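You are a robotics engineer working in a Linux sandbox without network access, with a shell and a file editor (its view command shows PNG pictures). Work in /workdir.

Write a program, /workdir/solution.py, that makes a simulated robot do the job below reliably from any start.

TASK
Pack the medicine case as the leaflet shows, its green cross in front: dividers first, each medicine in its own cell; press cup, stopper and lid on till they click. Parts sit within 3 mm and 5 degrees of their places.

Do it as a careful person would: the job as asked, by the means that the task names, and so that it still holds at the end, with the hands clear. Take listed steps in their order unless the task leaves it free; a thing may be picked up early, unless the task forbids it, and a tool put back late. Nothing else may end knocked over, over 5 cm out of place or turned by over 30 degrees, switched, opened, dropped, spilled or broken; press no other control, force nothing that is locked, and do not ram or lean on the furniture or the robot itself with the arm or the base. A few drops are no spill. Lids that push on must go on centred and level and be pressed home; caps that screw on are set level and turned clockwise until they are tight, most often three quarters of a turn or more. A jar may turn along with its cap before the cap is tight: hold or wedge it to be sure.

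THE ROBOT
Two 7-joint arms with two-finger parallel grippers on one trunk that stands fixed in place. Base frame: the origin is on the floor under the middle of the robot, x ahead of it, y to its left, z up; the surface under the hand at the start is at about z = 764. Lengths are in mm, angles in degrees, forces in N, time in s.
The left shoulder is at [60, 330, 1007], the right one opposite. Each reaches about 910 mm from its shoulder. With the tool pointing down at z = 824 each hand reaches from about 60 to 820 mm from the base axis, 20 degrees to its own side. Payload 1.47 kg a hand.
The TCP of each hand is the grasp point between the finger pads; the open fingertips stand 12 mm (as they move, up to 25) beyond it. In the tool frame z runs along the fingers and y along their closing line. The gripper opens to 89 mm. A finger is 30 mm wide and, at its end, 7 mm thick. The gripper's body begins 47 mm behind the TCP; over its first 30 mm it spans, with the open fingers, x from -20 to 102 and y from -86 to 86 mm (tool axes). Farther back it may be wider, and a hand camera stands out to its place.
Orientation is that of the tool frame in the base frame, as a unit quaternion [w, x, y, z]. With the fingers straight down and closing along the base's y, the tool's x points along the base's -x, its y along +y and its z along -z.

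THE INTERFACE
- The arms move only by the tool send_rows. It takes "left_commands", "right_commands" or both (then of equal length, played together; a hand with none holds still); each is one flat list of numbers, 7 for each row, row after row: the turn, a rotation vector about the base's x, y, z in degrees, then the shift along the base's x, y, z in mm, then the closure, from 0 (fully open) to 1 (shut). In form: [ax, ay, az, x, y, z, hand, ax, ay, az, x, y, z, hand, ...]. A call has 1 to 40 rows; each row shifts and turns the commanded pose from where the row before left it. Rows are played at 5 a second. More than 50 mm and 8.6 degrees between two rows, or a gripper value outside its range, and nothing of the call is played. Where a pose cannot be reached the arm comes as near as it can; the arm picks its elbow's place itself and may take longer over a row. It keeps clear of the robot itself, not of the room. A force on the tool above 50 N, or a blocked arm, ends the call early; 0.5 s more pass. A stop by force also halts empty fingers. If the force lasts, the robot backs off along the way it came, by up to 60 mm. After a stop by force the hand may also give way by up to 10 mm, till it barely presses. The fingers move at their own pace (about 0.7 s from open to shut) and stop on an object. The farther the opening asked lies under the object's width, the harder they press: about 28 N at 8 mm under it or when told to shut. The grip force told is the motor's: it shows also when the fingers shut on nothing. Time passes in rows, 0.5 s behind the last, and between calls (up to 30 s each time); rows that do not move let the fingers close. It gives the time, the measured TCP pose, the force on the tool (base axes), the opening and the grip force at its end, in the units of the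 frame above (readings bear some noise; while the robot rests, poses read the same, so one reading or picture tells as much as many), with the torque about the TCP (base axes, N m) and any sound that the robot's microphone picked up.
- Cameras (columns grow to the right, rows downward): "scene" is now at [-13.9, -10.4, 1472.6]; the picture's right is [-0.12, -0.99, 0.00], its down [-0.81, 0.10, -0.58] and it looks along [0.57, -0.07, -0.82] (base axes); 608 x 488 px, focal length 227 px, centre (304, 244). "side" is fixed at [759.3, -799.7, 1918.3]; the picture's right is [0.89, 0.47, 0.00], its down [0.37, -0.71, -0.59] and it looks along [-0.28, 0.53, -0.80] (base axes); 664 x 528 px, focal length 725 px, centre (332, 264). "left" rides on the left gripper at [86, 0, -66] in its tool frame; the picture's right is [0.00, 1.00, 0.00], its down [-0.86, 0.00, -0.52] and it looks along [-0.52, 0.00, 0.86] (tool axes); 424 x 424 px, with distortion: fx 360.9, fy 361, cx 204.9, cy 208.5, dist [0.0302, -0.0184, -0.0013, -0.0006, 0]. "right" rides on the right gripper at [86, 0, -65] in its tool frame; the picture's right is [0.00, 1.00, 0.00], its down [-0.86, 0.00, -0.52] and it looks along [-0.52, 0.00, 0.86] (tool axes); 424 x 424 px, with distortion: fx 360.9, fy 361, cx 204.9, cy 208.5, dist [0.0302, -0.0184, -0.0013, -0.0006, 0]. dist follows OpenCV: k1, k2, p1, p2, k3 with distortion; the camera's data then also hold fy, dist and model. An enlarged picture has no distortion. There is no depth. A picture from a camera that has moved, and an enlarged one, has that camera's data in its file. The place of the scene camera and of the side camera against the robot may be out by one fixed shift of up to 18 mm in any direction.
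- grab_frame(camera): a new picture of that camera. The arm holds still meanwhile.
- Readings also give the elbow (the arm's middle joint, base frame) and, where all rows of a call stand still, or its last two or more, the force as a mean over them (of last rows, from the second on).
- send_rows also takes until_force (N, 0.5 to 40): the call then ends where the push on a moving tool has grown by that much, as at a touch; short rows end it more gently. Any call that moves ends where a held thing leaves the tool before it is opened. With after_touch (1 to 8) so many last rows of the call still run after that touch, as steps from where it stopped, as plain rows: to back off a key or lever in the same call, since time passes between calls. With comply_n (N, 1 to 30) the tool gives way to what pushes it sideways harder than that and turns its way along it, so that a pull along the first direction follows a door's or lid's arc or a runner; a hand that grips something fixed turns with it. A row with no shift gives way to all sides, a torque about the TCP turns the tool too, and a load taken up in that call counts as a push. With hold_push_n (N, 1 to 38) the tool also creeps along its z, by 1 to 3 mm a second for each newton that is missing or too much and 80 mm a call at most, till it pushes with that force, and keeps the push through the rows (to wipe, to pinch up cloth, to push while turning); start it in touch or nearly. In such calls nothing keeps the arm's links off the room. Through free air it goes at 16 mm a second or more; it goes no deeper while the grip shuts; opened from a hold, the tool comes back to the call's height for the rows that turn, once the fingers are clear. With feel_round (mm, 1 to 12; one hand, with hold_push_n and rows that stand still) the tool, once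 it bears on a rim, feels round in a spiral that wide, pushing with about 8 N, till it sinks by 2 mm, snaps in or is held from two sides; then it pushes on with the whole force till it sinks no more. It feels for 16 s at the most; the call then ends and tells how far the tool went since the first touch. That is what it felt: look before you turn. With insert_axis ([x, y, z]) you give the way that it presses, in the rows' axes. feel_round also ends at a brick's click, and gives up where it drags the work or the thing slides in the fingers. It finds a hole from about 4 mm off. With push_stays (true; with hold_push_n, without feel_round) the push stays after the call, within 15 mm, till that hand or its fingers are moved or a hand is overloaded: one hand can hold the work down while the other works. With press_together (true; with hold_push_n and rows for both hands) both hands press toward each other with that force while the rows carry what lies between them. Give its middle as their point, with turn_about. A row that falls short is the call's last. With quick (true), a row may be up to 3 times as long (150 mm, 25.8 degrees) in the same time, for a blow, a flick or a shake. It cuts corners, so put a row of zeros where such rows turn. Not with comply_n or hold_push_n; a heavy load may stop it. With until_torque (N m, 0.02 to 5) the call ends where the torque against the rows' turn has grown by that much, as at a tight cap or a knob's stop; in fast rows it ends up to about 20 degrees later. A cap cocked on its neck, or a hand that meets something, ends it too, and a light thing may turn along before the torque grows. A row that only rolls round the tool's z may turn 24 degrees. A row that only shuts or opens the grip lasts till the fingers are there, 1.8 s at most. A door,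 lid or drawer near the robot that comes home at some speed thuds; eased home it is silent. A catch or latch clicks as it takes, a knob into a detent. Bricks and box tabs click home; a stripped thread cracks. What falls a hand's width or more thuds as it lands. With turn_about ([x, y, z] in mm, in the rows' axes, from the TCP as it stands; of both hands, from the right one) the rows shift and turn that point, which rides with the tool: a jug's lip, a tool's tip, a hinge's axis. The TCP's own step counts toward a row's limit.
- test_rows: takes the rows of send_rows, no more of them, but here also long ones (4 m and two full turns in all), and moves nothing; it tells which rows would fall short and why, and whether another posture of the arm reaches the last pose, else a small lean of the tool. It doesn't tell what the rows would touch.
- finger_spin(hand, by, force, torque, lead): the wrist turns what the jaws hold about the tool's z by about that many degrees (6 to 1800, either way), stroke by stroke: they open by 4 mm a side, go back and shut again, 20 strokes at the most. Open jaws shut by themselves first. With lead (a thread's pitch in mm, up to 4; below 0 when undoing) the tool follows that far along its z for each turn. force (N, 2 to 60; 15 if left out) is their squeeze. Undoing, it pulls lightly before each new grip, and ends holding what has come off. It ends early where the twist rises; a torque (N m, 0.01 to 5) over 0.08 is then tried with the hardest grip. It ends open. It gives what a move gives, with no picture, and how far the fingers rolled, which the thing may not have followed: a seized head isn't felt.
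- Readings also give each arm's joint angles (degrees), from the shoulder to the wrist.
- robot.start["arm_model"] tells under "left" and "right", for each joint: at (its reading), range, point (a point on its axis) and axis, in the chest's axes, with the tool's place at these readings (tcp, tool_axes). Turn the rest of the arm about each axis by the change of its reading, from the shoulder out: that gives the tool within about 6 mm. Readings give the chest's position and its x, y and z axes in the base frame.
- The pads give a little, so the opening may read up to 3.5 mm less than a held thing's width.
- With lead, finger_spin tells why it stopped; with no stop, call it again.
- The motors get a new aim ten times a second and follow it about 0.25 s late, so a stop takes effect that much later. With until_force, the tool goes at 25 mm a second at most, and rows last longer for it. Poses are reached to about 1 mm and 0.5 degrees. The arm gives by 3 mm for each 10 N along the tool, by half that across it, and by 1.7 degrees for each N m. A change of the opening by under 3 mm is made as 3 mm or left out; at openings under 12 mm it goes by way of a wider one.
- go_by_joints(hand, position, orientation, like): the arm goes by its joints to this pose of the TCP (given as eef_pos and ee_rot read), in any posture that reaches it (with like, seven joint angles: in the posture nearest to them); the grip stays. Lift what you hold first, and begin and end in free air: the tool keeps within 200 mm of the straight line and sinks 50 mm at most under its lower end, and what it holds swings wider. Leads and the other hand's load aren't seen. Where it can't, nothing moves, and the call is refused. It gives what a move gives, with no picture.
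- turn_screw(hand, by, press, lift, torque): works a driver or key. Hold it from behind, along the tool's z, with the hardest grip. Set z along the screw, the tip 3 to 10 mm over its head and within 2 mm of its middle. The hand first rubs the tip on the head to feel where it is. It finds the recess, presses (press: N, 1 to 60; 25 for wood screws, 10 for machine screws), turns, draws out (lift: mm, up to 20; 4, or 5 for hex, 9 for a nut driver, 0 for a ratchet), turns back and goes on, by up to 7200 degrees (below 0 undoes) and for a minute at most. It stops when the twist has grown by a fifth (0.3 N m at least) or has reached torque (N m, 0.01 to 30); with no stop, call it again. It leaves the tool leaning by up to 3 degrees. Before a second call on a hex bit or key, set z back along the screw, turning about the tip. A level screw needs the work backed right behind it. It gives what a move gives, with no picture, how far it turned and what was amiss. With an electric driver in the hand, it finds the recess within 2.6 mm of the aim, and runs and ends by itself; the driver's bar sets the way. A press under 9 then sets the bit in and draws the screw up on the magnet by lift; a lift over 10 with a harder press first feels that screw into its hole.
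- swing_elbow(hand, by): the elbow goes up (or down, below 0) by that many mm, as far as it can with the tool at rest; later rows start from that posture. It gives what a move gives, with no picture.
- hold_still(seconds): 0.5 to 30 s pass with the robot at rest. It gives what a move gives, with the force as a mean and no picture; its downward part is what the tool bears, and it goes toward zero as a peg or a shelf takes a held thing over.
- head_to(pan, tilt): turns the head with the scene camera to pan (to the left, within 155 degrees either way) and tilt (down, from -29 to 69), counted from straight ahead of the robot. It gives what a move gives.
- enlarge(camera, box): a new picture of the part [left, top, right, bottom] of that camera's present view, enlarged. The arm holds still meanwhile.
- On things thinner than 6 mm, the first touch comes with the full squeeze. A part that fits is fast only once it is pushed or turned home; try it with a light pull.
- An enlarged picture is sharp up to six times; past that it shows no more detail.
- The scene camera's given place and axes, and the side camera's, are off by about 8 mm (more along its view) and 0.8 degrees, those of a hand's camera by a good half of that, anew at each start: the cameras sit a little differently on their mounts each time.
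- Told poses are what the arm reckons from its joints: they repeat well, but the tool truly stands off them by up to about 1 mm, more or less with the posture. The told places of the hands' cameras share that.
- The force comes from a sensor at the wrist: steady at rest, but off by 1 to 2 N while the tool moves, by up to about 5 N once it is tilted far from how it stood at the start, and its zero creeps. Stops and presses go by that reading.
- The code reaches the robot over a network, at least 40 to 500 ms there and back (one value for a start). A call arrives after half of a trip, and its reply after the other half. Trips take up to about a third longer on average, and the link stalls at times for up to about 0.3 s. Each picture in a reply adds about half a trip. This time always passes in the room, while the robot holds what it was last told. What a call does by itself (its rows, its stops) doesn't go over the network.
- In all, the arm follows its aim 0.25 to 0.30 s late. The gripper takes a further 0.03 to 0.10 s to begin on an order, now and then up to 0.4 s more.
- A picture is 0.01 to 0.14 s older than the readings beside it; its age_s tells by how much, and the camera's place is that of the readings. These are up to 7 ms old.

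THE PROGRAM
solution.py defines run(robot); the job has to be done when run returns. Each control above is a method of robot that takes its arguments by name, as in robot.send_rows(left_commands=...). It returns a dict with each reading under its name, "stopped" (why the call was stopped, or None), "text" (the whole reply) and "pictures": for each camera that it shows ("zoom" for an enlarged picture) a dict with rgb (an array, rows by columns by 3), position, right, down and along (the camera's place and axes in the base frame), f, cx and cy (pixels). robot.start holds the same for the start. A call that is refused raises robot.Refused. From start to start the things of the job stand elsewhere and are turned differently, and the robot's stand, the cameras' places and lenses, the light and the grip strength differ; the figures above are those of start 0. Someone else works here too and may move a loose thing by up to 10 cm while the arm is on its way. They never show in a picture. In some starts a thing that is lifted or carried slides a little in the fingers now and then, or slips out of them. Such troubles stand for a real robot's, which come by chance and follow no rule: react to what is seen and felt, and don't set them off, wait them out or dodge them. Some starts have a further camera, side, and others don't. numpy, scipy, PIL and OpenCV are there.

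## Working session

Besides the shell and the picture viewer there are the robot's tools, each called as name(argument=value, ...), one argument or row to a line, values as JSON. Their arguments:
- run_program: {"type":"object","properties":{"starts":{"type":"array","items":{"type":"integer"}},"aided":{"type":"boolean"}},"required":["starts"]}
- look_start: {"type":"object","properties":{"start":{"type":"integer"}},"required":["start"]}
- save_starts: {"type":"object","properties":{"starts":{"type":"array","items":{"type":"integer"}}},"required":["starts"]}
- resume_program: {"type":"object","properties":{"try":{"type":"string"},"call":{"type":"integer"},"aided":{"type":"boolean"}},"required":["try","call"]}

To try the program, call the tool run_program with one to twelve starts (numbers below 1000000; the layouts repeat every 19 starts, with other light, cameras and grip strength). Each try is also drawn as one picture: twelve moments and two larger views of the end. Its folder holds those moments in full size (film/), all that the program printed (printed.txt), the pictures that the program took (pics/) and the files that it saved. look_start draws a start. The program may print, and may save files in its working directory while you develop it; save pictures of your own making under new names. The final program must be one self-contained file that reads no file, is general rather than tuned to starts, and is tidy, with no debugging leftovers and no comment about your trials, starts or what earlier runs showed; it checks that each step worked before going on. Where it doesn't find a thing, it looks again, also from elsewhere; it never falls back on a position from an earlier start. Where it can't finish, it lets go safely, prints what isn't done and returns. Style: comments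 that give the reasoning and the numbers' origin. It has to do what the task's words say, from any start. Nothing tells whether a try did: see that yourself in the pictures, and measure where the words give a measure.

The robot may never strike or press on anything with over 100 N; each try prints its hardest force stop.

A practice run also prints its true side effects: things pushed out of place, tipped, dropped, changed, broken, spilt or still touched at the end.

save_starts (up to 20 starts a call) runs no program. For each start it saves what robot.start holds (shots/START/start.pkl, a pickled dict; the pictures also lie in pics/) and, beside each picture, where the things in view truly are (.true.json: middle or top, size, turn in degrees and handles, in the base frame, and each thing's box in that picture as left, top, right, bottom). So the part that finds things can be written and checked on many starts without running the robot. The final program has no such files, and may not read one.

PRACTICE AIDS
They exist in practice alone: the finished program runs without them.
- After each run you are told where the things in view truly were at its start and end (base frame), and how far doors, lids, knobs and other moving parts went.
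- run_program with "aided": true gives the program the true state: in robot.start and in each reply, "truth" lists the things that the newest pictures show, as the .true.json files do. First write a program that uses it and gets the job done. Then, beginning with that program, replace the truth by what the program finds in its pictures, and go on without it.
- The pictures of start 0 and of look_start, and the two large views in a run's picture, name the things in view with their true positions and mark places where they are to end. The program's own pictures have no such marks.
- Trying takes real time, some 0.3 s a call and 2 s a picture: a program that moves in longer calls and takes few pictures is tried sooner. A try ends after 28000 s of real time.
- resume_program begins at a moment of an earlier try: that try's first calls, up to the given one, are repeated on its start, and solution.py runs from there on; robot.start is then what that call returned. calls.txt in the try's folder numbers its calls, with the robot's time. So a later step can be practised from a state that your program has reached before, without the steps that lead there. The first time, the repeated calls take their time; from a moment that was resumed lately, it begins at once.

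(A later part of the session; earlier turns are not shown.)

```bash
cd /workdir && wc -l src/*.py && cat build.sh && cat src/a_head.py src/b_shapes.py
```

```text
    82 src/a_head.py
   166 src/b_shapes.py
   259 src/c_vision.py
   203 src/d_arm.py
   152 src/e_parts.py
   182 src/f_find.py
   401 src/g_cell.py
   520 src/h_job.py
    46 src/z_harness.py
  2011 total
#!/bin/sh
cd /workdir && cat src/[a-h]_*.py src/z_harness.py "$@" > solution.py && python3 -m py_compile solution.py && wc -l solution.py
"""Packs the medicine case: dividers, back row, stopper and cup, front row, lid.

Every part has a small solid model. A part is found by its colour, and measured by fitting the
model's edges to pictures from the hand cameras, which are first calibrated on the case itself.
Each part is measured where it stands, again in the fingers just above its place, and once more
after it is let go; whatever is not as it should be is picked up and placed anew.

Lengths are in mm, angles in degrees, forces in N. A pose is a 4 x 4 matrix.
"""
import collections
import contextlib
import functools
import itertools
import math

import cv2
import numpy as np
from scipy.optimize import least_squares
from scipy.spatial import ConvexHull
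from scipy.spatial.transform import Rotation

X, Y, Z = np.eye(3)


class Trouble(Exception):
    """A step did not go as it should; the caller looks at the scene again and decides."""


# ------------------------------------------------------------------------------------ poses

def unit(v):
    return v / np.maximum(np.linalg.norm(v, axis=-1, keepdims=True), 1e-9)


def turn(axis, degrees):
    return Rotation.from_rotvec(np.asarray(axis, float) * degrees, degrees=True).as_matrix()


def turn_vector(R):
    return Rotation.from_matrix(R).as_rotvec(degrees=True)


def angle_between(a, b):
    return math.degrees(math.acos(np.clip(unit(a) @ unit(b), -1, 1)))


def pose(p=(0, 0, 0), R=np.eye(3)):
    T = np.eye(4)
    T[:3, :3], T[:3, 3] = R, p
    return T


def inverse(T):
    return pose(-T[:3, :3].T @ T[:3, 3], T[:3, :3].T)


def apply(T, points):
    return np.asarray(points, float) @ T[:3, :3].T + T[:3, 3]


def shifted(T, by):
    return pose(T[:3, 3] + by, T[:3, :3])


def nudged(T, step):
    """T shifted by step[:3] and turned about its own origin by step[3:], in the base's axes."""
    return pose(T[:3, 3] + step[:3], turn(step[3:], 1) @ T[:3, :3])


def difference(T, start):
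    """The step for which nudged(start, step) is T."""
    return np.r_[T[:3, 3] - start[:3, 3], turn_vector(T[:3, :3] @ start[:3, :3].T)]


def heading(v):
    return math.degrees(math.atan2(v[1], v[0]))


def pointing_down(yaw, lean=0.0):
    """Tool axes with the camera on the side `yaw` and the fingers leaning toward that side."""
    return turn(Z, yaw) @ turn(Y, -lean) @ np.diag([1.0, -1.0, -1.0])


# ----------------------------------------------------------------------------- solid models

class Solid:
    """The convex hull of some points, kept as planes (normal, offset) and as edge samples."""

    def __init__(self, points, colour=None):
        self.points, self.colour = np.array(points, float), colour
        self.hull = ConvexHull(self.points)
        self.planes = np.unique(self.hull.equations.round(5), axis=0)
        self.low, self.high = self.points.min(0), self.points.max(0)
        self.middle = (self.low + self.high) / 2
        self.radius = np.linalg.norm(self.points - self.middle, axis=1).max()

    def distance(self, points):
        """Distance from the surface, below 0 inside; on the safe side near corners."""
        return (points @ self.planes[:, :3].T + self.planes[:, 3]).max(-1)

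    def hides(self, eye, points, shrink):
        """Whether the solid, made smaller by `shrink`, lies between the eye and each point."""
        at_eye = self.planes[:, :3] @ eye + self.planes[:, 3] + shrink
        slope = (points - eye) @ self.planes[:, :3].T
        crossing = -at_eye / np.where(np.abs(slope) < 1e-9, 1e-9, slope)
        enters = np.where(slope < 0, crossing, 0).max(1)
        leaves = np.where(slope >= 0, crossing, 1).min(1)
        return np.maximum(enters, 0) < np.minimum(leaves, 1)

    def edge_samples(self, spacing):
        """Rows of (point, direction, normal of one face, normal of the other)."""
        normals, rows = self.hull.equations[:, :3], []
        for face, (corners, others) in enumerate(zip(self.hull.simplices, self.hull.neighbors)):
            for k, other in enumerate(others):
                if other > face and normals[face] @ normals[other] < 0.9999:
                    a, b = self.points[np.delete(corners, k)]
                    count = max(1, round(np.linalg.norm(b - a) / spacing))
                    rows += [np.r_[a + (b - a) * (i + 0.5) / count, unit(b - a),
                                   normals[face], normals[other]] for i in range(count)]
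        return np.array(rows).reshape(-1, 4, 3)

    def surface(self, spacing):
        """Points all over the surface, about `spacing` apart, the corners among them."""
        points = []
        for a, b, c in self.points[self.hull.simplices]:
            n = math.ceil(np.linalg.norm([a - b, b - c, c - a], axis=1).max() / spacing)
            points += [(i * a + j * b + (n - i - j) * c) / n
                       for i in range(n + 1) for j in range(n + 1 - i)]
        points = np.vstack([self.points, points])
        return points[np.unique(np.rint(points / spacing * 1.2), axis=0, return_index=True)[1]]


class Pipe(Solid):
    """A solid of revolution that is open at its top (`up` = 1) or foot (-1): one more edge."""

    def __init__(self, solid, bore, up):
        super().__init__(solid.points, solid.colour)
        self.bore, self.up = bore, up * Z

    def edge_samples(self, spacing):
        around = np.linspace(0, 2 * math.pi, round(2 * math.pi * self.bore / spacing), endpoint=False)
        mouth = self.up * (self.points @ self.up).max()
        rim = [[mouth + self.bore * r, np.cross(Z, r), self.up, unit(self.up - 0.6 * r)]
               for r in np.c_[np.cos(around), np.sin(around), 0 * around]]
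        return np.vstack([super().edge_samples(spacing), rim])


def box(x, y, z, colour=None):
    """A box; each extent is a (from, to) pair, or a size about zero."""
    spans = [s if isinstance(s, tuple) else (-s / 2, s / 2) for s in (x, y, z)]
    return Solid(list(itertools.product(*spans)), colour)


def bevelled(x, y, z, bevel, colour):
    """A box as above, with its edges bevelled."""
    plain = box(x, y, z)
    inward = bevel * np.sign(plain.middle - plain.points)
    return Solid(np.vstack([plain.points + inward * (1 - axis) for axis in (X, Y, Z)]), colour)


def frame(length_x, length_y, wall, z, colour):
    """The four walls of a rectangle with these outer lengths."""
    x, y = length_x / 2, length_y / 2
    return [box((-x, wall - x), length_y, z, colour), box((x - wall, x), length_y, z, colour),
            box(length_x - 2 * wall, (-y, wall - y), z, colour),
            box(length_x - 2 * wall, (y - wall, y), z, colour)]


def lathe(colour, *profile, sides=40):
    """A solid of revolution about z, from its (radius, height) points."""
    around = np.arange(sides) * 2 * math.pi / sides
    return Solid([(r * math.cos(a), r * math.sin(a), z) for r, z in profile for a in around], colour)


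def plate(*outline):
    """A piece of a divider, 3 mm thick in the y-z plane, from its (y, z) corners."""
    return Solid([(x, y, z) for y, z in outline for x in (-1.5, 1.5)], "teal")


class Shape:
    """A part's model: convex solids, with the origin under the middle of its foot."""

    def __init__(self, *solids, spacing=2.5):
        self.solids, self.spacing = solids, spacing
        self.points = np.vstack([s.points for s in solids])
        self.middle = (self.points.min(0) + self.points.max(0)) / 2
        self.radius = np.linalg.norm(self.points - self.middle, axis=1).max()

    def surface(self):
        return np.vstack([s.surface(8) for s in self.solids])

    def samples(self):
        """The solids' edge samples, and the colour that goes with each."""
        samples = [s.edge_samples(self.spacing) for s in self.solids]
        colours = np.concatenate([[s.colour] * len(e) for s, e in zip(self.solids, samples)])
        samples = np.vstack(samples)
        # Where two solids meet flush there is no edge to see: of the four quarters round a
        # square edge, an even number is then filled.
        p, _, a, b = samples.transpose(1, 0, 2)
        filled = sum(self.distance(p + 0.2 * (i * a + j * b)) < 0 for i in (-1, 1) for j in (-1, 1))
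        real = (np.abs((a * b).sum(1)) > 0.1) | (filled % 2 == 1)
        return samples[real], colours[real]

    def distance(self, points):
        return np.min([s.distance(points) for s in self.solids], axis=0)

    def edges(self, eye):
        """Creases and outlines that face the eye: point, direction, way out, outline's colour."""
        samples, colours = self.samples
        p, along, a, b = samples.transpose(1, 0, 2)
        sight = unit(eye - p)
        faces_a, faces_b = (a * sight).sum(1) > 0, (b * sight).sum(1) > 0
        outline = faces_a != faces_b
        keep = outline | (faces_a & faces_b & ((a * b).sum(1) < 0.9))
        return p[keep], along[keep], unit(a + b)[keep], np.where(outline, colours, None)[keep]


# A thing is a pair (shape, pose).

def hidden(eye, points, things, shrink):
    """Which of the points lie behind one of the things, each made smaller by `shrink`."""
    behind = np.zeros(len(points), bool)
    for shape, T in things:
        start, local = apply(inverse(T), eye), apply(inverse(T), points)
        sight = unit(local - start)
        for solid in shape.solids:
            to_middle = solid.middle - start
            near = to_middle @ to_middle - (sight @ to_middle) ** 2 < (solid.radius + 3) ** 2
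            near &= ~behind
            if near.any():
                behind[near] = solid.hides(start, local[near], shrink)
    return behind


def clearance(points, things, enough):
    """The least distance of the points from the things, or `enough` if it is more."""
    low, high = points.min(0), points.max(0)
    for shape, T in things:
        middle = apply(T, shape.middle)
        if np.linalg.norm(middle - np.clip(middle, low, high)) < shape.radius + enough:
            local = apply(inverse(T), points)
            for solid in shape.solids:
                near = local[((local > solid.low - enough) & (local < solid.high + enough)).all(1)]
                if len(near):
                    enough = min(enough, solid.distance(near).min())
    return enough
```

```bash
cd /workdir && cat src/c_vision.py
```

```text
# ------------------------------------------------------------------------------------ seeing

# Middle and spread of the hue, least and most saturation and most brightness of the parts'
# colours, measured against the case's white. The wood has hue 25 to 31 and saturation under 0.52.
COLOURS = {"brown": (12, 13, 0.3, 2, 0.45), "orange": (23, 11, 0.64, 2, 9),
           "yellow": (46, 9, 0.55, 2, 9), "green": (122, 28, 0.25, 2, 9),
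           "teal": (172, 14, 0.28, 2, 9), "blue": (219, 15, 0.3, 2, 9),
           "purple": (276, 24, 0.25, 2, 9), "pink": (341, 17, 0.27, 0.54, 9),
           "red": (1, 11, 0.53, 2, 9), "wood": (28, 8, 0.32, 0.6, 9)}


class Camera:
    """What is learnt about one camera: its seat on its mount, its carrier's error, its white."""

    def __init__(self, name):
        self.name, self.seat, self.offset = name, np.eye(4), np.eye(4)
        self.white = np.float32([200, 195, 185])        # warm white, until the case has been seen


class View:
    """One undistorted picture with its camera's pose, and the (shape, pose) of the grippers."""

    def __init__(self, picture, camera, grippers=()):
        self.camera, self.grippers = camera, list(grippers)
        self.rgb = picture["rgb"].astype(np.float32)
        axes = np.array([picture["right"], picture["down"], picture["along"]]).T
        self.told = pose(picture["position"], Rotation.from_matrix(axes).as_matrix())
        self.f, self.centre = picture["f"], np.array([picture["cx"], picture["cy"]]) - 0.5
        self.size = np.array(self.rgb.shape[1::-1])
        # In logarithms an edge is as strong in shade as in light.
        self.log = cv2.GaussianBlur(np.log(self.rgb + 14), (0, 0), 0.8)
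        self.masks = {}

    @property
    def pose(self):
        return self.camera.offset @ self.told @ self.camera.seat

    @property
    def eye(self):
        return self.pose[:3, 3]

    def project(self, points, camera_pose=None):
        q = apply(inverse(self.pose if camera_pose is None else camera_pose), points)
        return self.centre + self.f * q[..., :2] / np.maximum(q[..., 2:], 1)

    def on_level(self, pixels, z):
        """Where the rays through these pixels meet the height z."""
        pixels = np.asarray(pixels, float)
        rays = np.c_[(pixels - self.centre) / self.f, np.ones(len(pixels))] @ self.pose[:3, :3].T
        return self.eye + rays * (z - self.eye[2]) / np.minimum(rays[:, 2:], -0.01)

    def pixels_per_mm(self, point):
        return self.f / max(apply(inverse(self.pose), point)[2], 1)

    def contains(self, pixels, border=0):
        return ((pixels >= border) & (pixels <= self.size - 1 - border)).all(-1)

    def mask(self, colour):
        """From 0 to 1 for each pixel: how surely it has this colour."""
        if colour not in self.masks:
            rgb = cv2.GaussianBlur(self.rgb + 1, (0, 0), 1.0) / self.camera.white
            hue, saturation, value = cv2.split(cv2.cvtColor(rgb, cv2.COLOR_RGB2HSV))
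            if colour == "white":       # the tablecloth is pale too, but 8 % short of green
                pinkness = (rgb[..., 0] + rgb[..., 2]) / 2 / rgb[..., 1] - 1
                tests = [(0.04 - np.abs(pinkness)) / 0.025, (0.22 - saturation) / 0.06,
                         (value - 0.35) / 0.1]
            else:
                middle, spread, dull, vivid, brightest = COLOURS[colour]
                tests = [(spread - np.abs((hue - middle + 180) % 360 - 180)) / 4,
                         (saturation - dull) / 0.08, (vivid - saturation) / 0.08,
                         (brightest - value) / 0.08, (value - 0.1) / 0.05]
            self.masks[colour] = np.clip(0.5 + np.min(tests, axis=0), 0, 1)
        return self.masks[colour]

    def silhouette(self, things):
        image = np.zeros(self.rgb.shape[:2], np.uint8)
        for shape, T in things:
            paint(image, self.project, shape, T)
        return image


def paint(image, project, shape, T):
    for solid in shape.solids:
        corners = np.clip(project(apply(T, solid.points)), -9000, 9000)
        cv2.fillConvexPoly(image, cv2.convexHull((corners * 8).astype(np.int32)), 1, shift=3)


def sample(image, pixels):
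    pixels = pixels.astype(np.float32)
    return cv2.remap(image, pixels[..., 0], pixels[..., 1], cv2.INTER_LINEAR,
                     borderMode=cv2.BORDER_REPLICATE)


def smooth_rows(rows, sigma):
    return cv2.GaussianBlur(rows, (2 * math.ceil(3 * sigma) + 1, 1), sigma,
                            borderType=cv2.BORDER_REPLICATE)


class Traces:
    """A model's visible edges in one view, and what the picture holds along a line across each.

    `strength[i, k]` tells how much the picture looks like an edge at `offsets[k]` pixels from the
    i-th edge point; `slopes[i]` how far that point moves across its edge as the pose is nudged.
    """

    def __init__(self, view, shape, T, others, reach):
        self.view, self.scale = view, view.pixels_per_mm(apply(T, shape.middle))
        local, along, outward, colours = shape.edges(apply(inverse(T), view.eye))
        points = apply(T, local)
        pixels = view.project(points)
        tangents = view.project(apply(T, local + along)) - pixels
        keep = view.contains(pixels, 3) & (np.linalg.norm(tangents, axis=1) > 0.15 * self.scale)
        keep[keep] = ~hidden(view.eye, points[keep], [(shape, T)], 0.25)
        keep[keep] = ~hidden(view.eye, points[keep], list(others) + view.grippers, -0.7)
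        self.local, self.points, self.pixels = local[keep], points[keep], pixels[keep]
        self.count, self.colours = int(keep.sum()), colours[keep]
        if not self.count:
            return
        tangents = unit(tangents[keep])
        normals = tangents[:, ::-1] * [1, -1]
        out = view.project(self.points + outward[keep] @ T[:3, :3].T) - self.pixels
        self.normals = normals * np.where((normals * out).sum(1) < 0, -1, 1)[:, None]
        self.half = int(reach * self.scale) + 6
        self.offsets = np.arange(-self.half, self.half + 1)
        self.line = self.pixels[:, None] + self.offsets[:, None] * self.normals[:, None]
        span = float(np.clip(0.5 * self.scale, 0.8, 2.5))    # averaging along the edge, for grain
        profile = sum(sample(view.log, self.line + k * span * tangents[:, None])
                      for k in (-1, 0, 1)) / 3
        self.gradient = np.linalg.norm(np.gradient(profile, axis=1), axis=2)
        # Wood grain and shading are soft slopes: only what stands out from its flanks counts.
        crisp = self.gradient - cv2.erode(self.gradient, np.ones((1, 7), np.uint8))
        self.strength = (crisp / (crisp + 0.03)).astype(np.float32)
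        about = apply(T, shape.middle)
        moves = [np.broadcast_to(axis, self.points.shape) for axis in (X, Y, Z)]
        moves += [np.cross(axis, self.points - about) * math.pi / 180 for axis in (X, Y, Z)]
        self.slopes = np.array([((view.project(self.points + 0.1 * m) - self.pixels)
                                 * self.normals).sum(1) * 10 for m in moves]).T

    def colour_steps(self, width):
        """High where the part's colour lies just inside an outline and not just outside it."""
        steps = np.zeros_like(self.strength)
        width = max(2, round(width * self.scale))
        kernel = np.r_[np.ones(width), 0, -np.ones(width)].astype(np.float32)[None] / width
        for colour in set(self.colours) - {None}:
            rows = self.colours == colour
            steps[rows] = cv2.filter2D(sample(self.view.mask(colour), self.line[rows]), -1, kernel,
                                       borderType=cv2.BORDER_REPLICATE)
        return steps

    def nearest_edges(self, within):
        """For each point the offset (px) of the best edge about `within` mm of it, and its worth."""
        g = self.gradient
        peaks = np.zeros(g.shape, bool)
        peaks[:, 1:-1] = (g[:, 1:-1] >= g[:, :-2]) & (g[:, 1:-1] > g[:, 2:])
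        nearness = np.exp(-0.5 * (self.offsets / max(within * self.scale, 0.9)) ** 2)
        worth = peaks * self.strength * nearness
        rows, k = np.arange(self.count), np.clip(worth.argmax(1), 1, len(self.offsets) - 2)
        left, top, right = g[rows, k - 1], g[rows, k], g[rows, k + 1]
        fraction = np.clip((right - left) / (2 * (2 * top - left - right) + 1e-9), -0.5, 0.5)
        return self.offsets[k] + fraction, worth[rows, k]


def moved(shape, T, step):
    """T shifted by step[:3] and turned by step[3:] about the shape's middle."""
    about = apply(T, shape.middle)
    return nudged(pose(about), step) @ pose(-about) @ T


def fit(shape, T, views, freedom, others=(), search=True):
    """The pose near T at which the model's edges lie best on the pictures' edges, and how well.

    The columns of `freedom` (6 x n) are the steps by which T may be wrong. They are searched at
    random, ever more narrowly, for the best sum of edge and colour evidence; least squares on the
    nearest edges then finishes. The quality is the mean edge strength at the model's edges.
    """
    random, start = np.random.default_rng(0), T
    to_free = np.linalg.pinv(freedom)
    span = np.linalg.norm(freedom[:3], axis=0) + np.linalg.norm(freedom[3:], axis=0) * shape.radius / 80
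    widest = span.max()

    def traces(reach):
        found = [Traces(view, shape, T, others, reach) for view in views]
        return [t for t in found if t.count > 5]

    def drift():
        return to_free @ np.r_[apply(T, shape.middle) - apply(start, shape.middle),
                               difference(T, start)[3:]]

    reach = widest
    while search and reach > 0.9:
        seen = traces(1.6 * reach)
        if not seen:
            return T, 0.0
        best, spread = np.zeros(len(span)), np.minimum(1, reach / span)
        for narrowing in (1, 0.5, 0.25):
            blur = max(reach * narrowing / 7, 0.2)
            tries = best + random.uniform(-1, 1, (700, len(span))) * spread * narrowing
            tries[0] = best
            score = -0.01 * ((tries + drift()) ** 2).sum(1)
            for t in seen:
                rows = np.arange(0, t.count, 1 + t.count // 220)
                width = max(blur * t.scale, 0.6)
                edges = cv2.dilate(t.strength, np.ones((1, 2 * int(width) + 1), np.uint8))
                evidence = smooth_rows(edges, width) + t.colour_steps(4 * blur)
                k = np.rint(tries @ (t.slopes[rows] @ freedom).T).astype(int) + t.half
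                score += evidence[rows, np.clip(k, 0, 2 * t.half)].mean(1) / len(seen)
            best = tries[score.argmax()]
        T = moved(shape, T, freedom @ best)
        reach *= 0.45
    for within in (0.9, 0.6, 0.4, 0.3):
        seen = traces(3 * within)
        if not seen:
            return T, 0.0
        A, b = [np.eye(len(span))], [-drift()]
        for t in seen:
            offset, worth = t.nearest_edges(within)
            weight = np.sqrt(worth) / max(0.4 * t.scale, 0.7)
            A.append(t.slopes @ freedom * weight[:, None])
            b.append(offset * weight)
        T = moved(shape, T, freedom @ np.linalg.lstsq(np.vstack(A), np.concatenate(b), rcond=None)[0])
    seen = traces(1)
    worth = [t.nearest_edges(0.4)[1] for t in seen]
    return T, float(np.concatenate(worth).mean()) if seen else 0.0


def free(shift, rise, tilt, yaw):
    """Freedom for `fit`, in the base's axes; what is given as 0 is held fixed."""
    steps = np.diag([shift, shift, rise, tilt, tilt, yaw]).astype(float)
    return steps[:, steps.any(0)]



def calibrate(shape, views, poses):
    """Sets the camera's seat from views of one fixed thing, and returns that thing's pose.

    `poses` are the fits in the single views, which disagree as long as the seat is wrong. The
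    unknowns are scaled by how wrong each may be: the seat by the interface's 4 mm and 0.5 degrees,
    the thing (which stands level) by much more, each told pose of the arm by a little.
    """
    seen = []
    for view, T in zip(views, poses):
        t = Traces(view, shape, T, (), 1)
        offset, worth = t.nearest_edges(0.4)
        seen.append((t.local, t.pixels + offset[:, None] * t.normals, t.normals, np.sqrt(worth) * 0.7))
    scale = np.r_[[4] * 3, [0.5] * 3, [30] * 3, 0.1, 0.1, 3, ([0.4] * 3 + [0.1] * 3) * len(views)]
    start = pose(np.mean([T[:3, 3] for T in poses], axis=0), turn(Z, heading(poses[0][:3, 0])))

    def misfit(unknowns):
        seat, thing, *errors = (unknowns * scale).reshape(-1, 6)
        seat, T, rows = nudged(np.eye(4), seat), nudged(start, thing), [unknowns]
        for view, error, (local, pixels, normals, weight) in zip(views, errors, seen):
            expected = view.project(apply(T, local), nudged(view.told, error) @ seat)
            rows.append(((expected - pixels) * normals).sum(1) * weight)
        return np.concatenate(rows)

    seat, thing = (least_squares(misfit, np.zeros(len(scale))).x * scale)[:12].reshape(2, 6)
    views[0].camera.seat = nudged(np.eye(4), seat)
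    return nudged(start, thing)
```

```bash
cd /workdir && cat src/d_arm.py src/e_parts.py
```

```text
# ------------------------------------------------------------------------------------- arms

FULL_OPENING = 88.9
ROW_SHIFT, ROW_TURN, MOST_ROWS = 45.0, 8.0, 40      # a little under the interface's limits
CAMERA_AT = np.array([86.0, 0.0, -66.0])            # in the tool frame, as the interface tells
CAMERA_ALONG = np.array([-0.518, 0.0, 0.855])
WRIST_BEHIND, WRIST_ASIDE = 247.0, 76.0             # from the TCP to joint 6, from arm_model
LONGEST_REACH = 636.0                               # shoulder to joint 6; 649 is fully stretched
JOINT_MARGIN = np.array([20, 10, 20, 8, 40, 10, 20])    # the arm picks its own elbow: leave room


def fingertip(opening):
    """How far the fingertips stand beyond the TCP; they swing on links 55 mm long."""
    return math.sqrt(55 ** 2 - (opening / 2 - 9) ** 2) - 30


@functools.lru_cache(maxsize=None)
def gripper(opening):
    """The gripper in the tool frame: its fingers, the whole of it, and points all over it."""
    y, tip = opening / 2, fingertip(opening)
    pads, links = [], []
    for s in (-1, 1):
        pads += [box(31, (s * y, s * (y + 6.5)), (tip - 39, tip)),
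                 box(16, (s * (y + 6.5), s * (y + 12.5)), (tip - 40, tip - 7.5))]
        knee = (52 + 0.4 * opening, -39 - 0.34 * opening)
        outline = [(13.5, y + 4.5, tip - 40), (13.5, y + 17.5, tip - 40), (6, y + 12.5, tip - 22),
                   (7, knee[0], knee[1] + 6), (7, knee[0], knee[1] - 8), (15, 20, -75), (15, 50, -85)]
        links += [Solid([(t * a, s * b, c) for a, b, c in outline for t in (-1, 1)])]
    body = [Solid([(s * x, t * 50, z) for x, z in ((20, -47), (33, -150))
                   for s in (-1, 1) for t in (-1, 1)]),
            Solid([(x, s * 15, z) for x, z in ((68, -52), (88, -47), (103, -66), (103, -92), (30, -90),
                                               (30, -150)) for s in (-1, 1)]),     # camera, bracket
            box((-57, -30), 50, (-118, -80)),
            lathe(None, (41, -260), (41, -150), sides=12)]
    points = ([s.surface(4.5) for s in pads] + [s.surface(8) for s in links]
              + [s.surface(13) for s in body])
    return Shape(*pads, *links), Shape(*pads, *links, *body), np.vstack(points)


def capsule(a, b, radius):
    corners = unit(np.array([d for d in itertools.product((-1, 0, 1), repeat=3) if any(d)], float))
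    return Solid(np.vstack([a + radius * corners, b + radius * corners]))


class Link:
    """The robot, with its latest readings and the sounds heard so far."""

    def __init__(self, robot):
        self.robot, self.readings, self.sounds = robot, dict(robot.start), []

    def call(self, control, **arguments):
        try:
            reply = getattr(self.robot, control)(**arguments)
        except self.robot.Refused as refusal:
            raise Trouble(f"{control} was refused: {refusal}") from None
        self.readings.update(reply)
        if reply.get("heard"):
            self.sounds.append(str(reply["heard"]))
        return reply


class Arm:
    """One arm. Rows are steps from the commanded pose, so that pose is tracked in `aim`.

    `held` is None, or the part that the fingers have in the `hold`; `in_hand` is that part's pose
    in the tool frame.
    """

    def __init__(self, link, name):
        self.link, self.name, self.camera = link, name, Camera(name)
        self.side = 1 if name == "left" else -1
        start = link.robot.start
        self.model = {k: np.array(v) for k, v in start["arm_model"][name].items()}
        self.chest = pose(start["chest position"], np.array(start["chest axes"]).T)
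        self.shoulder = apply(self.chest, self.model["point"][0])
        self.aim, self.asked = self.pose, self.opening
        self.held = self.hold = self.in_hand = None

    def reading(self, what):
        return np.array(self.link.readings[f"{self.name}_{what}"], float)

    @property
    def pose(self):
        w, x, y, z = self.reading("ee_rot")
        told = pose(self.reading("eef_pos"), Rotation.from_quat([x, y, z, w]).as_matrix())
        return self.camera.offset @ told

    @property
    def opening(self):
        return float(self.reading("gripper_width"))

    @property
    def force(self):
        return self.reading("wrist_force")

    def grips(self, hold):
        """The pads give by up to 3.5 mm, and the motor pushes only against something."""
        return (max(hold.width - 4.3, 0.4) < self.opening < hold.width + 2
                and self.reading("gripper_force") > 2)

    def forward(self, joints):
        """The tool's pose at these joint angles, and each joint's axis and a point on it."""
        T, axes, points = self.chest, [], []
        turns = Rotation.from_rotvec(self.model["axis"] * (joints - self.model["at"])[:, None],
                                     degrees=True).as_matrix()
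        for R, axis, point in zip(turns, self.model["axis"], self.model["point"]):
            axes.append(T[:3, :3] @ axis)
            points.append(apply(T, point))
            T = T @ pose(point - R @ point, R)
        tool = T @ pose(self.model["tcp"], self.model["tool_axes"].T)
        return tool, np.array(axes), np.array(points)

    def bones(self, joints):
        """The shoulder, the elbow, the two wrist joints and the gripper's root."""
        tool, _, points = self.forward(joints)
        return np.vstack([points[[1, 3, 5]], apply(tool, [[0, 0, -WRIST_BEHIND], [0, 0, -150]])])

    def body(self, joints=None):
        """The whole arm as the other arm's obstacle: its links are some 100 mm thick."""
        joints = self.reading("joint angles") if joints is None else joints
        bones = self.bones(joints)
        hand = Solid(apply(self.forward(joints)[0], box((-85, 130), 230, (-150, 50)).points))
        links = [capsule(a, b, 85) for a, b in zip(bones, bones[1:])]
        return Shape(hand, *links), np.eye(4)

    def stretch(self, T):
        """The least distance from the shoulder to the wrist with which the tool can be at T."""
        d = T[:3, 3] - WRIST_BEHIND * T[:3, 2] - self.shoulder
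        along = d @ T[:3, 2]
        return math.hypot(along, math.sqrt(max(d @ d - along ** 2, 0)) - WRIST_ASIDE)

    def posture(self, T, margin=1.0):
        """Joint angles for T with the elbow straight up; None if they are near their limits."""
        if not 140 + 35 * margin < self.stretch(T) < LONGEST_REACH + 10 * (1 - margin):
            return None
        d = T[:3, 3] - WRIST_BEHIND * T[:3, 2] - self.shoulder
        joints = np.array([-self.side * heading(d), 15, 0, 100, 0, 65, 0.0])
        free = [0, 1, 3, 4, 5, 6]
        for count in range(30):
            tool, axes, points = self.forward(joints)
            if count == 0:      # begin with joint 7 on the right side of its circle
                x = T[:3, 0] - T[:3, 2] * (T[:3, 0] @ tool[:3, 2]) / max(T[:3, 2] @ tool[:3, 2], 0.3)
                joints[6] = math.degrees(math.atan2(np.cross(tool[:3, 0], x) @ axes[6],
                                                    tool[:3, 0] @ x))
                continue
            error = difference(T, tool) * [1, 1, 1, 4, 4, 4]    # a degree counts as 4 mm
            if np.abs(error).max() < 0.3:
                joints[6] = (joints[6] + 180) % 360 - 180
                low, high = self.model["range"].T
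                room = np.minimum(joints - low, high - joints)
                return joints if (room > margin * JOINT_MARGIN).all() else None
            J = np.c_[np.cross(axes, tool[:3, 3] - points) * math.pi / 180, 4 * axes][free].T
            step = np.linalg.solve(J.T @ J + 0.02 * np.eye(6), J.T @ error)
            joints[free] += step * min(1, 25 / np.abs(step).max())
            joints[3] = max(joints[3], 26)      # keep the elbow bent the usual way
        return None

    def rows_through(self, poses, step):
        told = inverse(self.camera.offset)
        rows, last = [], self.aim
        closure = float(np.clip(1 - self.asked / FULL_OPENING, 0, 1))
        for T in poses:
            d = difference(told @ T, told @ last)
            count = max(1, math.ceil(max(np.linalg.norm(d[:3]) / step,
                                         np.linalg.norm(d[3:]) / ROW_TURN)))
            rows += [[*map(float, d[3:] / count), *map(float, d[:3] / count), closure]] * count
            last = T
        return rows

    def move(self, *poses, step=ROW_SHIFT, touch=None):
        """Goes straight through the poses; with `touch` (N), True if that force ended the move."""
        rows = self.rows_through(poses, step)
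        options = {"until_force": float(touch)} if touch else {}
        for first in range(0, len(rows), MOST_ROWS):
            flat = sum(rows[first:first + MOST_ROWS], [])
            reply = self.link.call("send_rows", **{f"{self.name}_commands": flat}, **options)
            short = [text for key, text in reply.items() if "out of reach" in key]
            if reply["stopped"] or short:
                self.aim = self.pose        # after a stop the robot commands where it has got to
                if touch and "as much as was asked" in str(reply["stopped"]):
                    return True
                raise Trouble(f"the {self.name} arm stopped: {reply['stopped'] or short[0]}")
        self.aim = poses[-1]
        return False

    def open_to(self, width):
        self.asked = min(width, FULL_OPENING)
        self.move(self.aim)

    def raise_elbow(self):
        """The elbow wanders sideways under rows; `posture` and `bones` count on its being up."""
        clean = self.posture(self.aim, margin=0)
        if clean is not None and np.abs(self.reading("joint angles") - clean)[2:].max() > 30:
            self.link.call("swing_elbow", hand=self.name, by=150)

    def go_by_joints(self, T):
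        told = inverse(self.camera.offset) @ T
        x, y, z, w = Rotation.from_matrix(told[:3, :3]).as_quat()
        self.link.call("go_by_joints", hand=self.name, position=told[:3, 3].tolist(),
                       orientation=[w, x, y, z], like=self.posture(T, margin=0).tolist())
        self.aim = self.pose


# -------------------------------------------------------------------------------- the parts
# All sizes were measured in the hand cameras' pictures. The case's frame has its origin under the
# middle of its foot, x away from the green cross and y to the left, as the leaflet shows it.

FLOOR, RIM = 4.0, 40.0              # heights in the case
ROW, PITCH = 27.25, 50.75           # the cells' middles: x is +-ROW, and PITCH apart along y
BOARD_STEP = 8.0                    # the case stands on a board this thick, on the table
RACK = 12.0                         # the dividers stand in racks this high

# The table and the board with the blocks that hold the case's corners, in the case's frame.
GROUND = Shape(box(3000, 3000, (-500, -BOARD_STEP)), box((-110, 220), 840, (-BOARD_STEP, 0)),
               box(134, 228, (0, 12)))
CASE = Shape(box(112, 206, (0.7, 4.7), "white"), *frame(112, 206, 3, (4.7, RIM), "white"), spacing=4)
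CROSS = box((-56.1, -56), 16, (12, 28)).surface(2)
LEAFLET = Shape(Solid([(x, y, z) for x, z in ((-96.5, 0), (55, 262), (96.5, 0)) for y in (-210, 210)],
                      "white"), spacing=8)
HANDLE = Shape(bevelled(12, 79, (74, 84), 1.2, "teal"), box(12, (-39, -31), (58.4, 75), "teal"),
               box(12, (31, 39), (58.4, 75), "teal"))
LID = Shape(*HANDLE.solids, *frame(120, 213.6, 3.2, (0, 11.3), "teal"), box(112, 206, (8, 58.4)),
            spacing=4)
LONG_DIVIDER = Shape(
    plate((-96.5, 0), (96.5, 0), (99.5, 3), (99.5, 17), (-99.5, 17), (-99.5, 3)),
    *[plate((a, 17), (b, 17), (b, 34), (a, 34))
      for a, b in ((-99.5, -52.75), (-48.75, -2), (2, 48.75), (52.75, 99.5))], spacing=3)
SHORT_DIVIDER = Shape(
    plate((-52.5, 17), (52.5, 17), (52.5, 34), (-52.5, 34)),
    *[plate((2 * s, 0), (49.5 * s, 0), (52.5 * s, 3), (52.5 * s, 17), (2 * s, 17)) for s in (-1, 1)])


def bottle(colour, radius, shoulder, cap_radius, neck, height, cap_colour=None):
    body = lathe(colour, (radius - 2, 0), (radius, 2), *shoulder, (cap_radius, neck))
    cap = lathe(cap_colour or colour, (cap_radius, neck), (cap_radius, height - 1.5),
                (cap_radius - 1.5, height))
    return Shape(body, cap)


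# A way to hold a part: the point between the pads and the tool's axes, in the part's frame; the
# width there; how far the fingertips reach past that point (below 0: they go on by feel, down to
# what the part lies on); how far under the width to close (9 mm gives the full 28 N, card and thin
# plastic get half); how far the tool may be swung about its closing line; and a cost.
Hold = collections.namedtuple("Hold", "point axes width bite squeeze swing cost")


class Part:
    """A thing to pack. `pose` is where it was last measured, None while that isn't known.

    `kind` tells its symmetry and how it can rest; `marker` is the piece of it that has its colour,
    and `label` how far white counts as its own. `sign` is a colour and some points that have it,
    which they would not if the part were turned over. `goal` is its place in the case's frame, or
    in that of the part `base`, and `entry` how far above that place it first can touch anything.
    """

    def __init__(self, name, kind, colour, shape, holds, goal, entry=RIM - FLOOR, clicks=False,
                 base=None, marker=None, label=0.75, sign=None):
        self.name, self.kind, self.colour, self.shape, self.holds = name, kind, colour, shape, holds
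        self.goal, self.entry, self.clicks, self.base = goal, entry, clicks, base
        self.marker, self.label, self.sign = marker or shape, label, sign
        step = 15 if kind == "round" else 180
        self.symmetries = np.array([pose(R=turn(Z, yaw)) for yaw in range(0, 360, step)])
        self.pose = self.last_seen = None
        self.ruled_out = []
        self.packed = self.clicked = self.pressed = False

    @property
    def thing(self):
        return self.shape, self.pose

    def grips(self):
        """Each hold with the tool's poses, in the part's frame, at which only the pads touch."""
        grips = []
        for hold in self.holds:
            for swing in range(-hold.swing, hold.swing + 1, 10):
                R = hold.axes @ turn(Y, swing)
                grip = pose(hold.point + R[:, 2] * (hold.bite - fingertip(hold.width)), R)
                fingers = apply(grip, gripper(round(hold.width + 1))[2])
                if clearance(fingers, [(self.shape, np.eye(4))], 1) > 0:
                    grips.append((hold, grip))
        return grips

    def join(self, cap):
        """With the cap clicked on the two are one part, which is known and taken by the cap."""
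        below = [Solid(s.points, s.colour) for s in self.shape.solids if s.low[2] < cap.goal[2, 3] - 1]
        self.marker = Shape(*[Solid(apply(cap.goal, s.points), s.colour) for s in cap.shape.solids])
        self.shape, self.colour, self.label = Shape(*below, *self.marker.solids), cap.colour, 0
        self.holds = [hold._replace(point=apply(cap.goal, hold.point)) for hold in cap.holds[:1]]
        self.__dict__.pop("grips", None)
        self.packed, cap.packed, cap.pose = False, True, None


def leaflet_steps():
    """The parts in the leaflet's order."""
    def cell(row, column):
        return pose([row * ROW, (1.5 - column) * PITCH, FLOOR])

    def round_part(name, shape, holds, goal, **more):
        holds = [Hold(Z * z, pointing_down(0), width, bite, squeeze, 180, cost)
                 for cost, (z, width, bite, squeeze) in enumerate(holds)]
        return Part(name, "round", shape.solids[0].colour, shape, holds, goal, **more)

    def carton(name, colour, goal):
        holds = [Hold(Z * z, pointing_down(yaw), width, 9, 4, 180, cost)
                 for cost, z in enumerate((55, 44, 14)) for width, yaw in ((31, 0), (42, 90))]
        # The white band on the wide faces runs from 23.5 to 45 mm: not quite in the middle.
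        below_band = np.array([(x, y, 21.2) for x in range(-16, 17, 2) for y in (-15.8, 15.8)])
        return Part(name, "carton", colour, Shape(box(42, 31, (0, 64), colour)), holds, goal,
                    sign=(colour, below_band))

    def divider(name, shape, offsets, end, goal):
        """Held by its faces; if it lies flat, by its edges near one `end`, to be handed over."""
        holds = [Hold(np.array([0, y, 25.5]), pointing_down(90), 3, 8.5, 9, 40, 0) for y in offsets]
        holds += [Hold(np.array([0, y, 17]), np.array([s * Y, s * Z, X]).T, 34, -1.5, 5, 0, 4)
                  for y in (-end, end) for s in (-1, 1)]
        return Part(name, "divider", "teal", shape, holds, goal, label=0)

    tube = round_part("tablet tube", Shape(Pipe(lathe("orange", (16.7, 0), (18, 1.4), (18, 58)), 15.8, 1)),
                      [(49, 36, 9, 4.5), (38, 36, 9, 4.5), (12, 36, 9, 4.5)], cell(1, 2))
    syrup = round_part("syrup", bottle("brown", 20, [(20, 48)], 11.6, 56.5, 74, "white"),
                       [(66, 23.2, 7, 9), (40, 40, 8, 9), (12, 40, 8, 9)], cell(1, 0))
    stopper = round_part("stopper", Shape(lathe("white", (13.5, 0), (15.5, 3), (15.5, 8)),
                                          lathe("white", (18, 8), (18, 18.5), (16.5, 20))),
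                         [(14.5, 36, 5, 9), (17.5, 36, 5, 9), (9, 36, 6, 9)],
                         pose(Z * 50), entry=8, clicks=True, base=tube)
    # To turn it over from upside down, the pads' corners have to reach its rim from the plug's end.
    stopper.holds.append(Hold(Z * 1, pointing_down(0, -125), 36, 7.5, 9, 10, 3))
    return [
        divider("long divider", LONG_DIVIDER, [0], 76, pose([0, 0, FLOOR])),
        # A short divider is held beside its middle, where it has to come down on the long one.
        *[divider(f"short divider {k + 1}", SHORT_DIVIDER, [-26.5, 26.5], 33,
                  pose([0, (k - 1) * PITCH, FLOOR], turn(Z, 90))) for k in range(3)],
        carton("plasters", "red", cell(1, 3)),
        tube,
        round_part("gauze", Shape(lathe("white", (16, 0), (18, 2), (18, 60), (16, 62))),
                   [(52, 36, 9, 4.5), (40, 36, 9, 4.5), (12, 36, 9, 4.5)], cell(1, 1),
                   sign=("blue", lathe(None, (18.4, 40.9), (18.4, 41.1)).points)),      # label's stripe
        syrup,
        stopper,
        round_part("cup", Shape(Pipe(lathe("pink", (15.1, 0), (14.65, 19.5)), 13.5, -1)),
                   [(14, 29.6, 5, 4.5), (17.5, 29.5, 5, 4.5), (2.5, 30.1, 5, 4.5)],
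                   pose(Z * 57.2), entry=17, clicks=True, base=syrup, label=0),
        round_part("balm", bottle("green", 20, [(20, 36.5), (19.2, 41.2)], 15, 46, 60),
                   [(54, 30, 6, 9), (32, 40, 8, 9), (10, 40, 8, 9)], cell(-1, 3)),
        round_part("lotion", bottle("purple", 20, [(20, 50)], 11.4, 58, 76),
                   [(68, 22.8, 7, 9), (41, 40, 8, 9), (12, 40, 8, 9)], cell(-1, 2)),
        carton("saline", "yellow", cell(-1, 1)),
        round_part("eye drops", bottle("blue", 17.5, [(17.5, 40)], 8.9, 47.5, 66),
                   [(58, 17.8, 7, 9), (34, 35, 8, 9), (12, 35, 8, 9)], cell(-1, 0)),
        Part("lid", "lid", "teal", LID, [Hold(Z * 79, pointing_down(90), 12, 9, 9, 30, 0),
                                         Hold(Z * 78, pointing_down(0), 79, 8, 9, 30, 2)],
             pose(Z * (RIM - 8)), entry=8, clicks=True, marker=HANDLE, label=0)]
```

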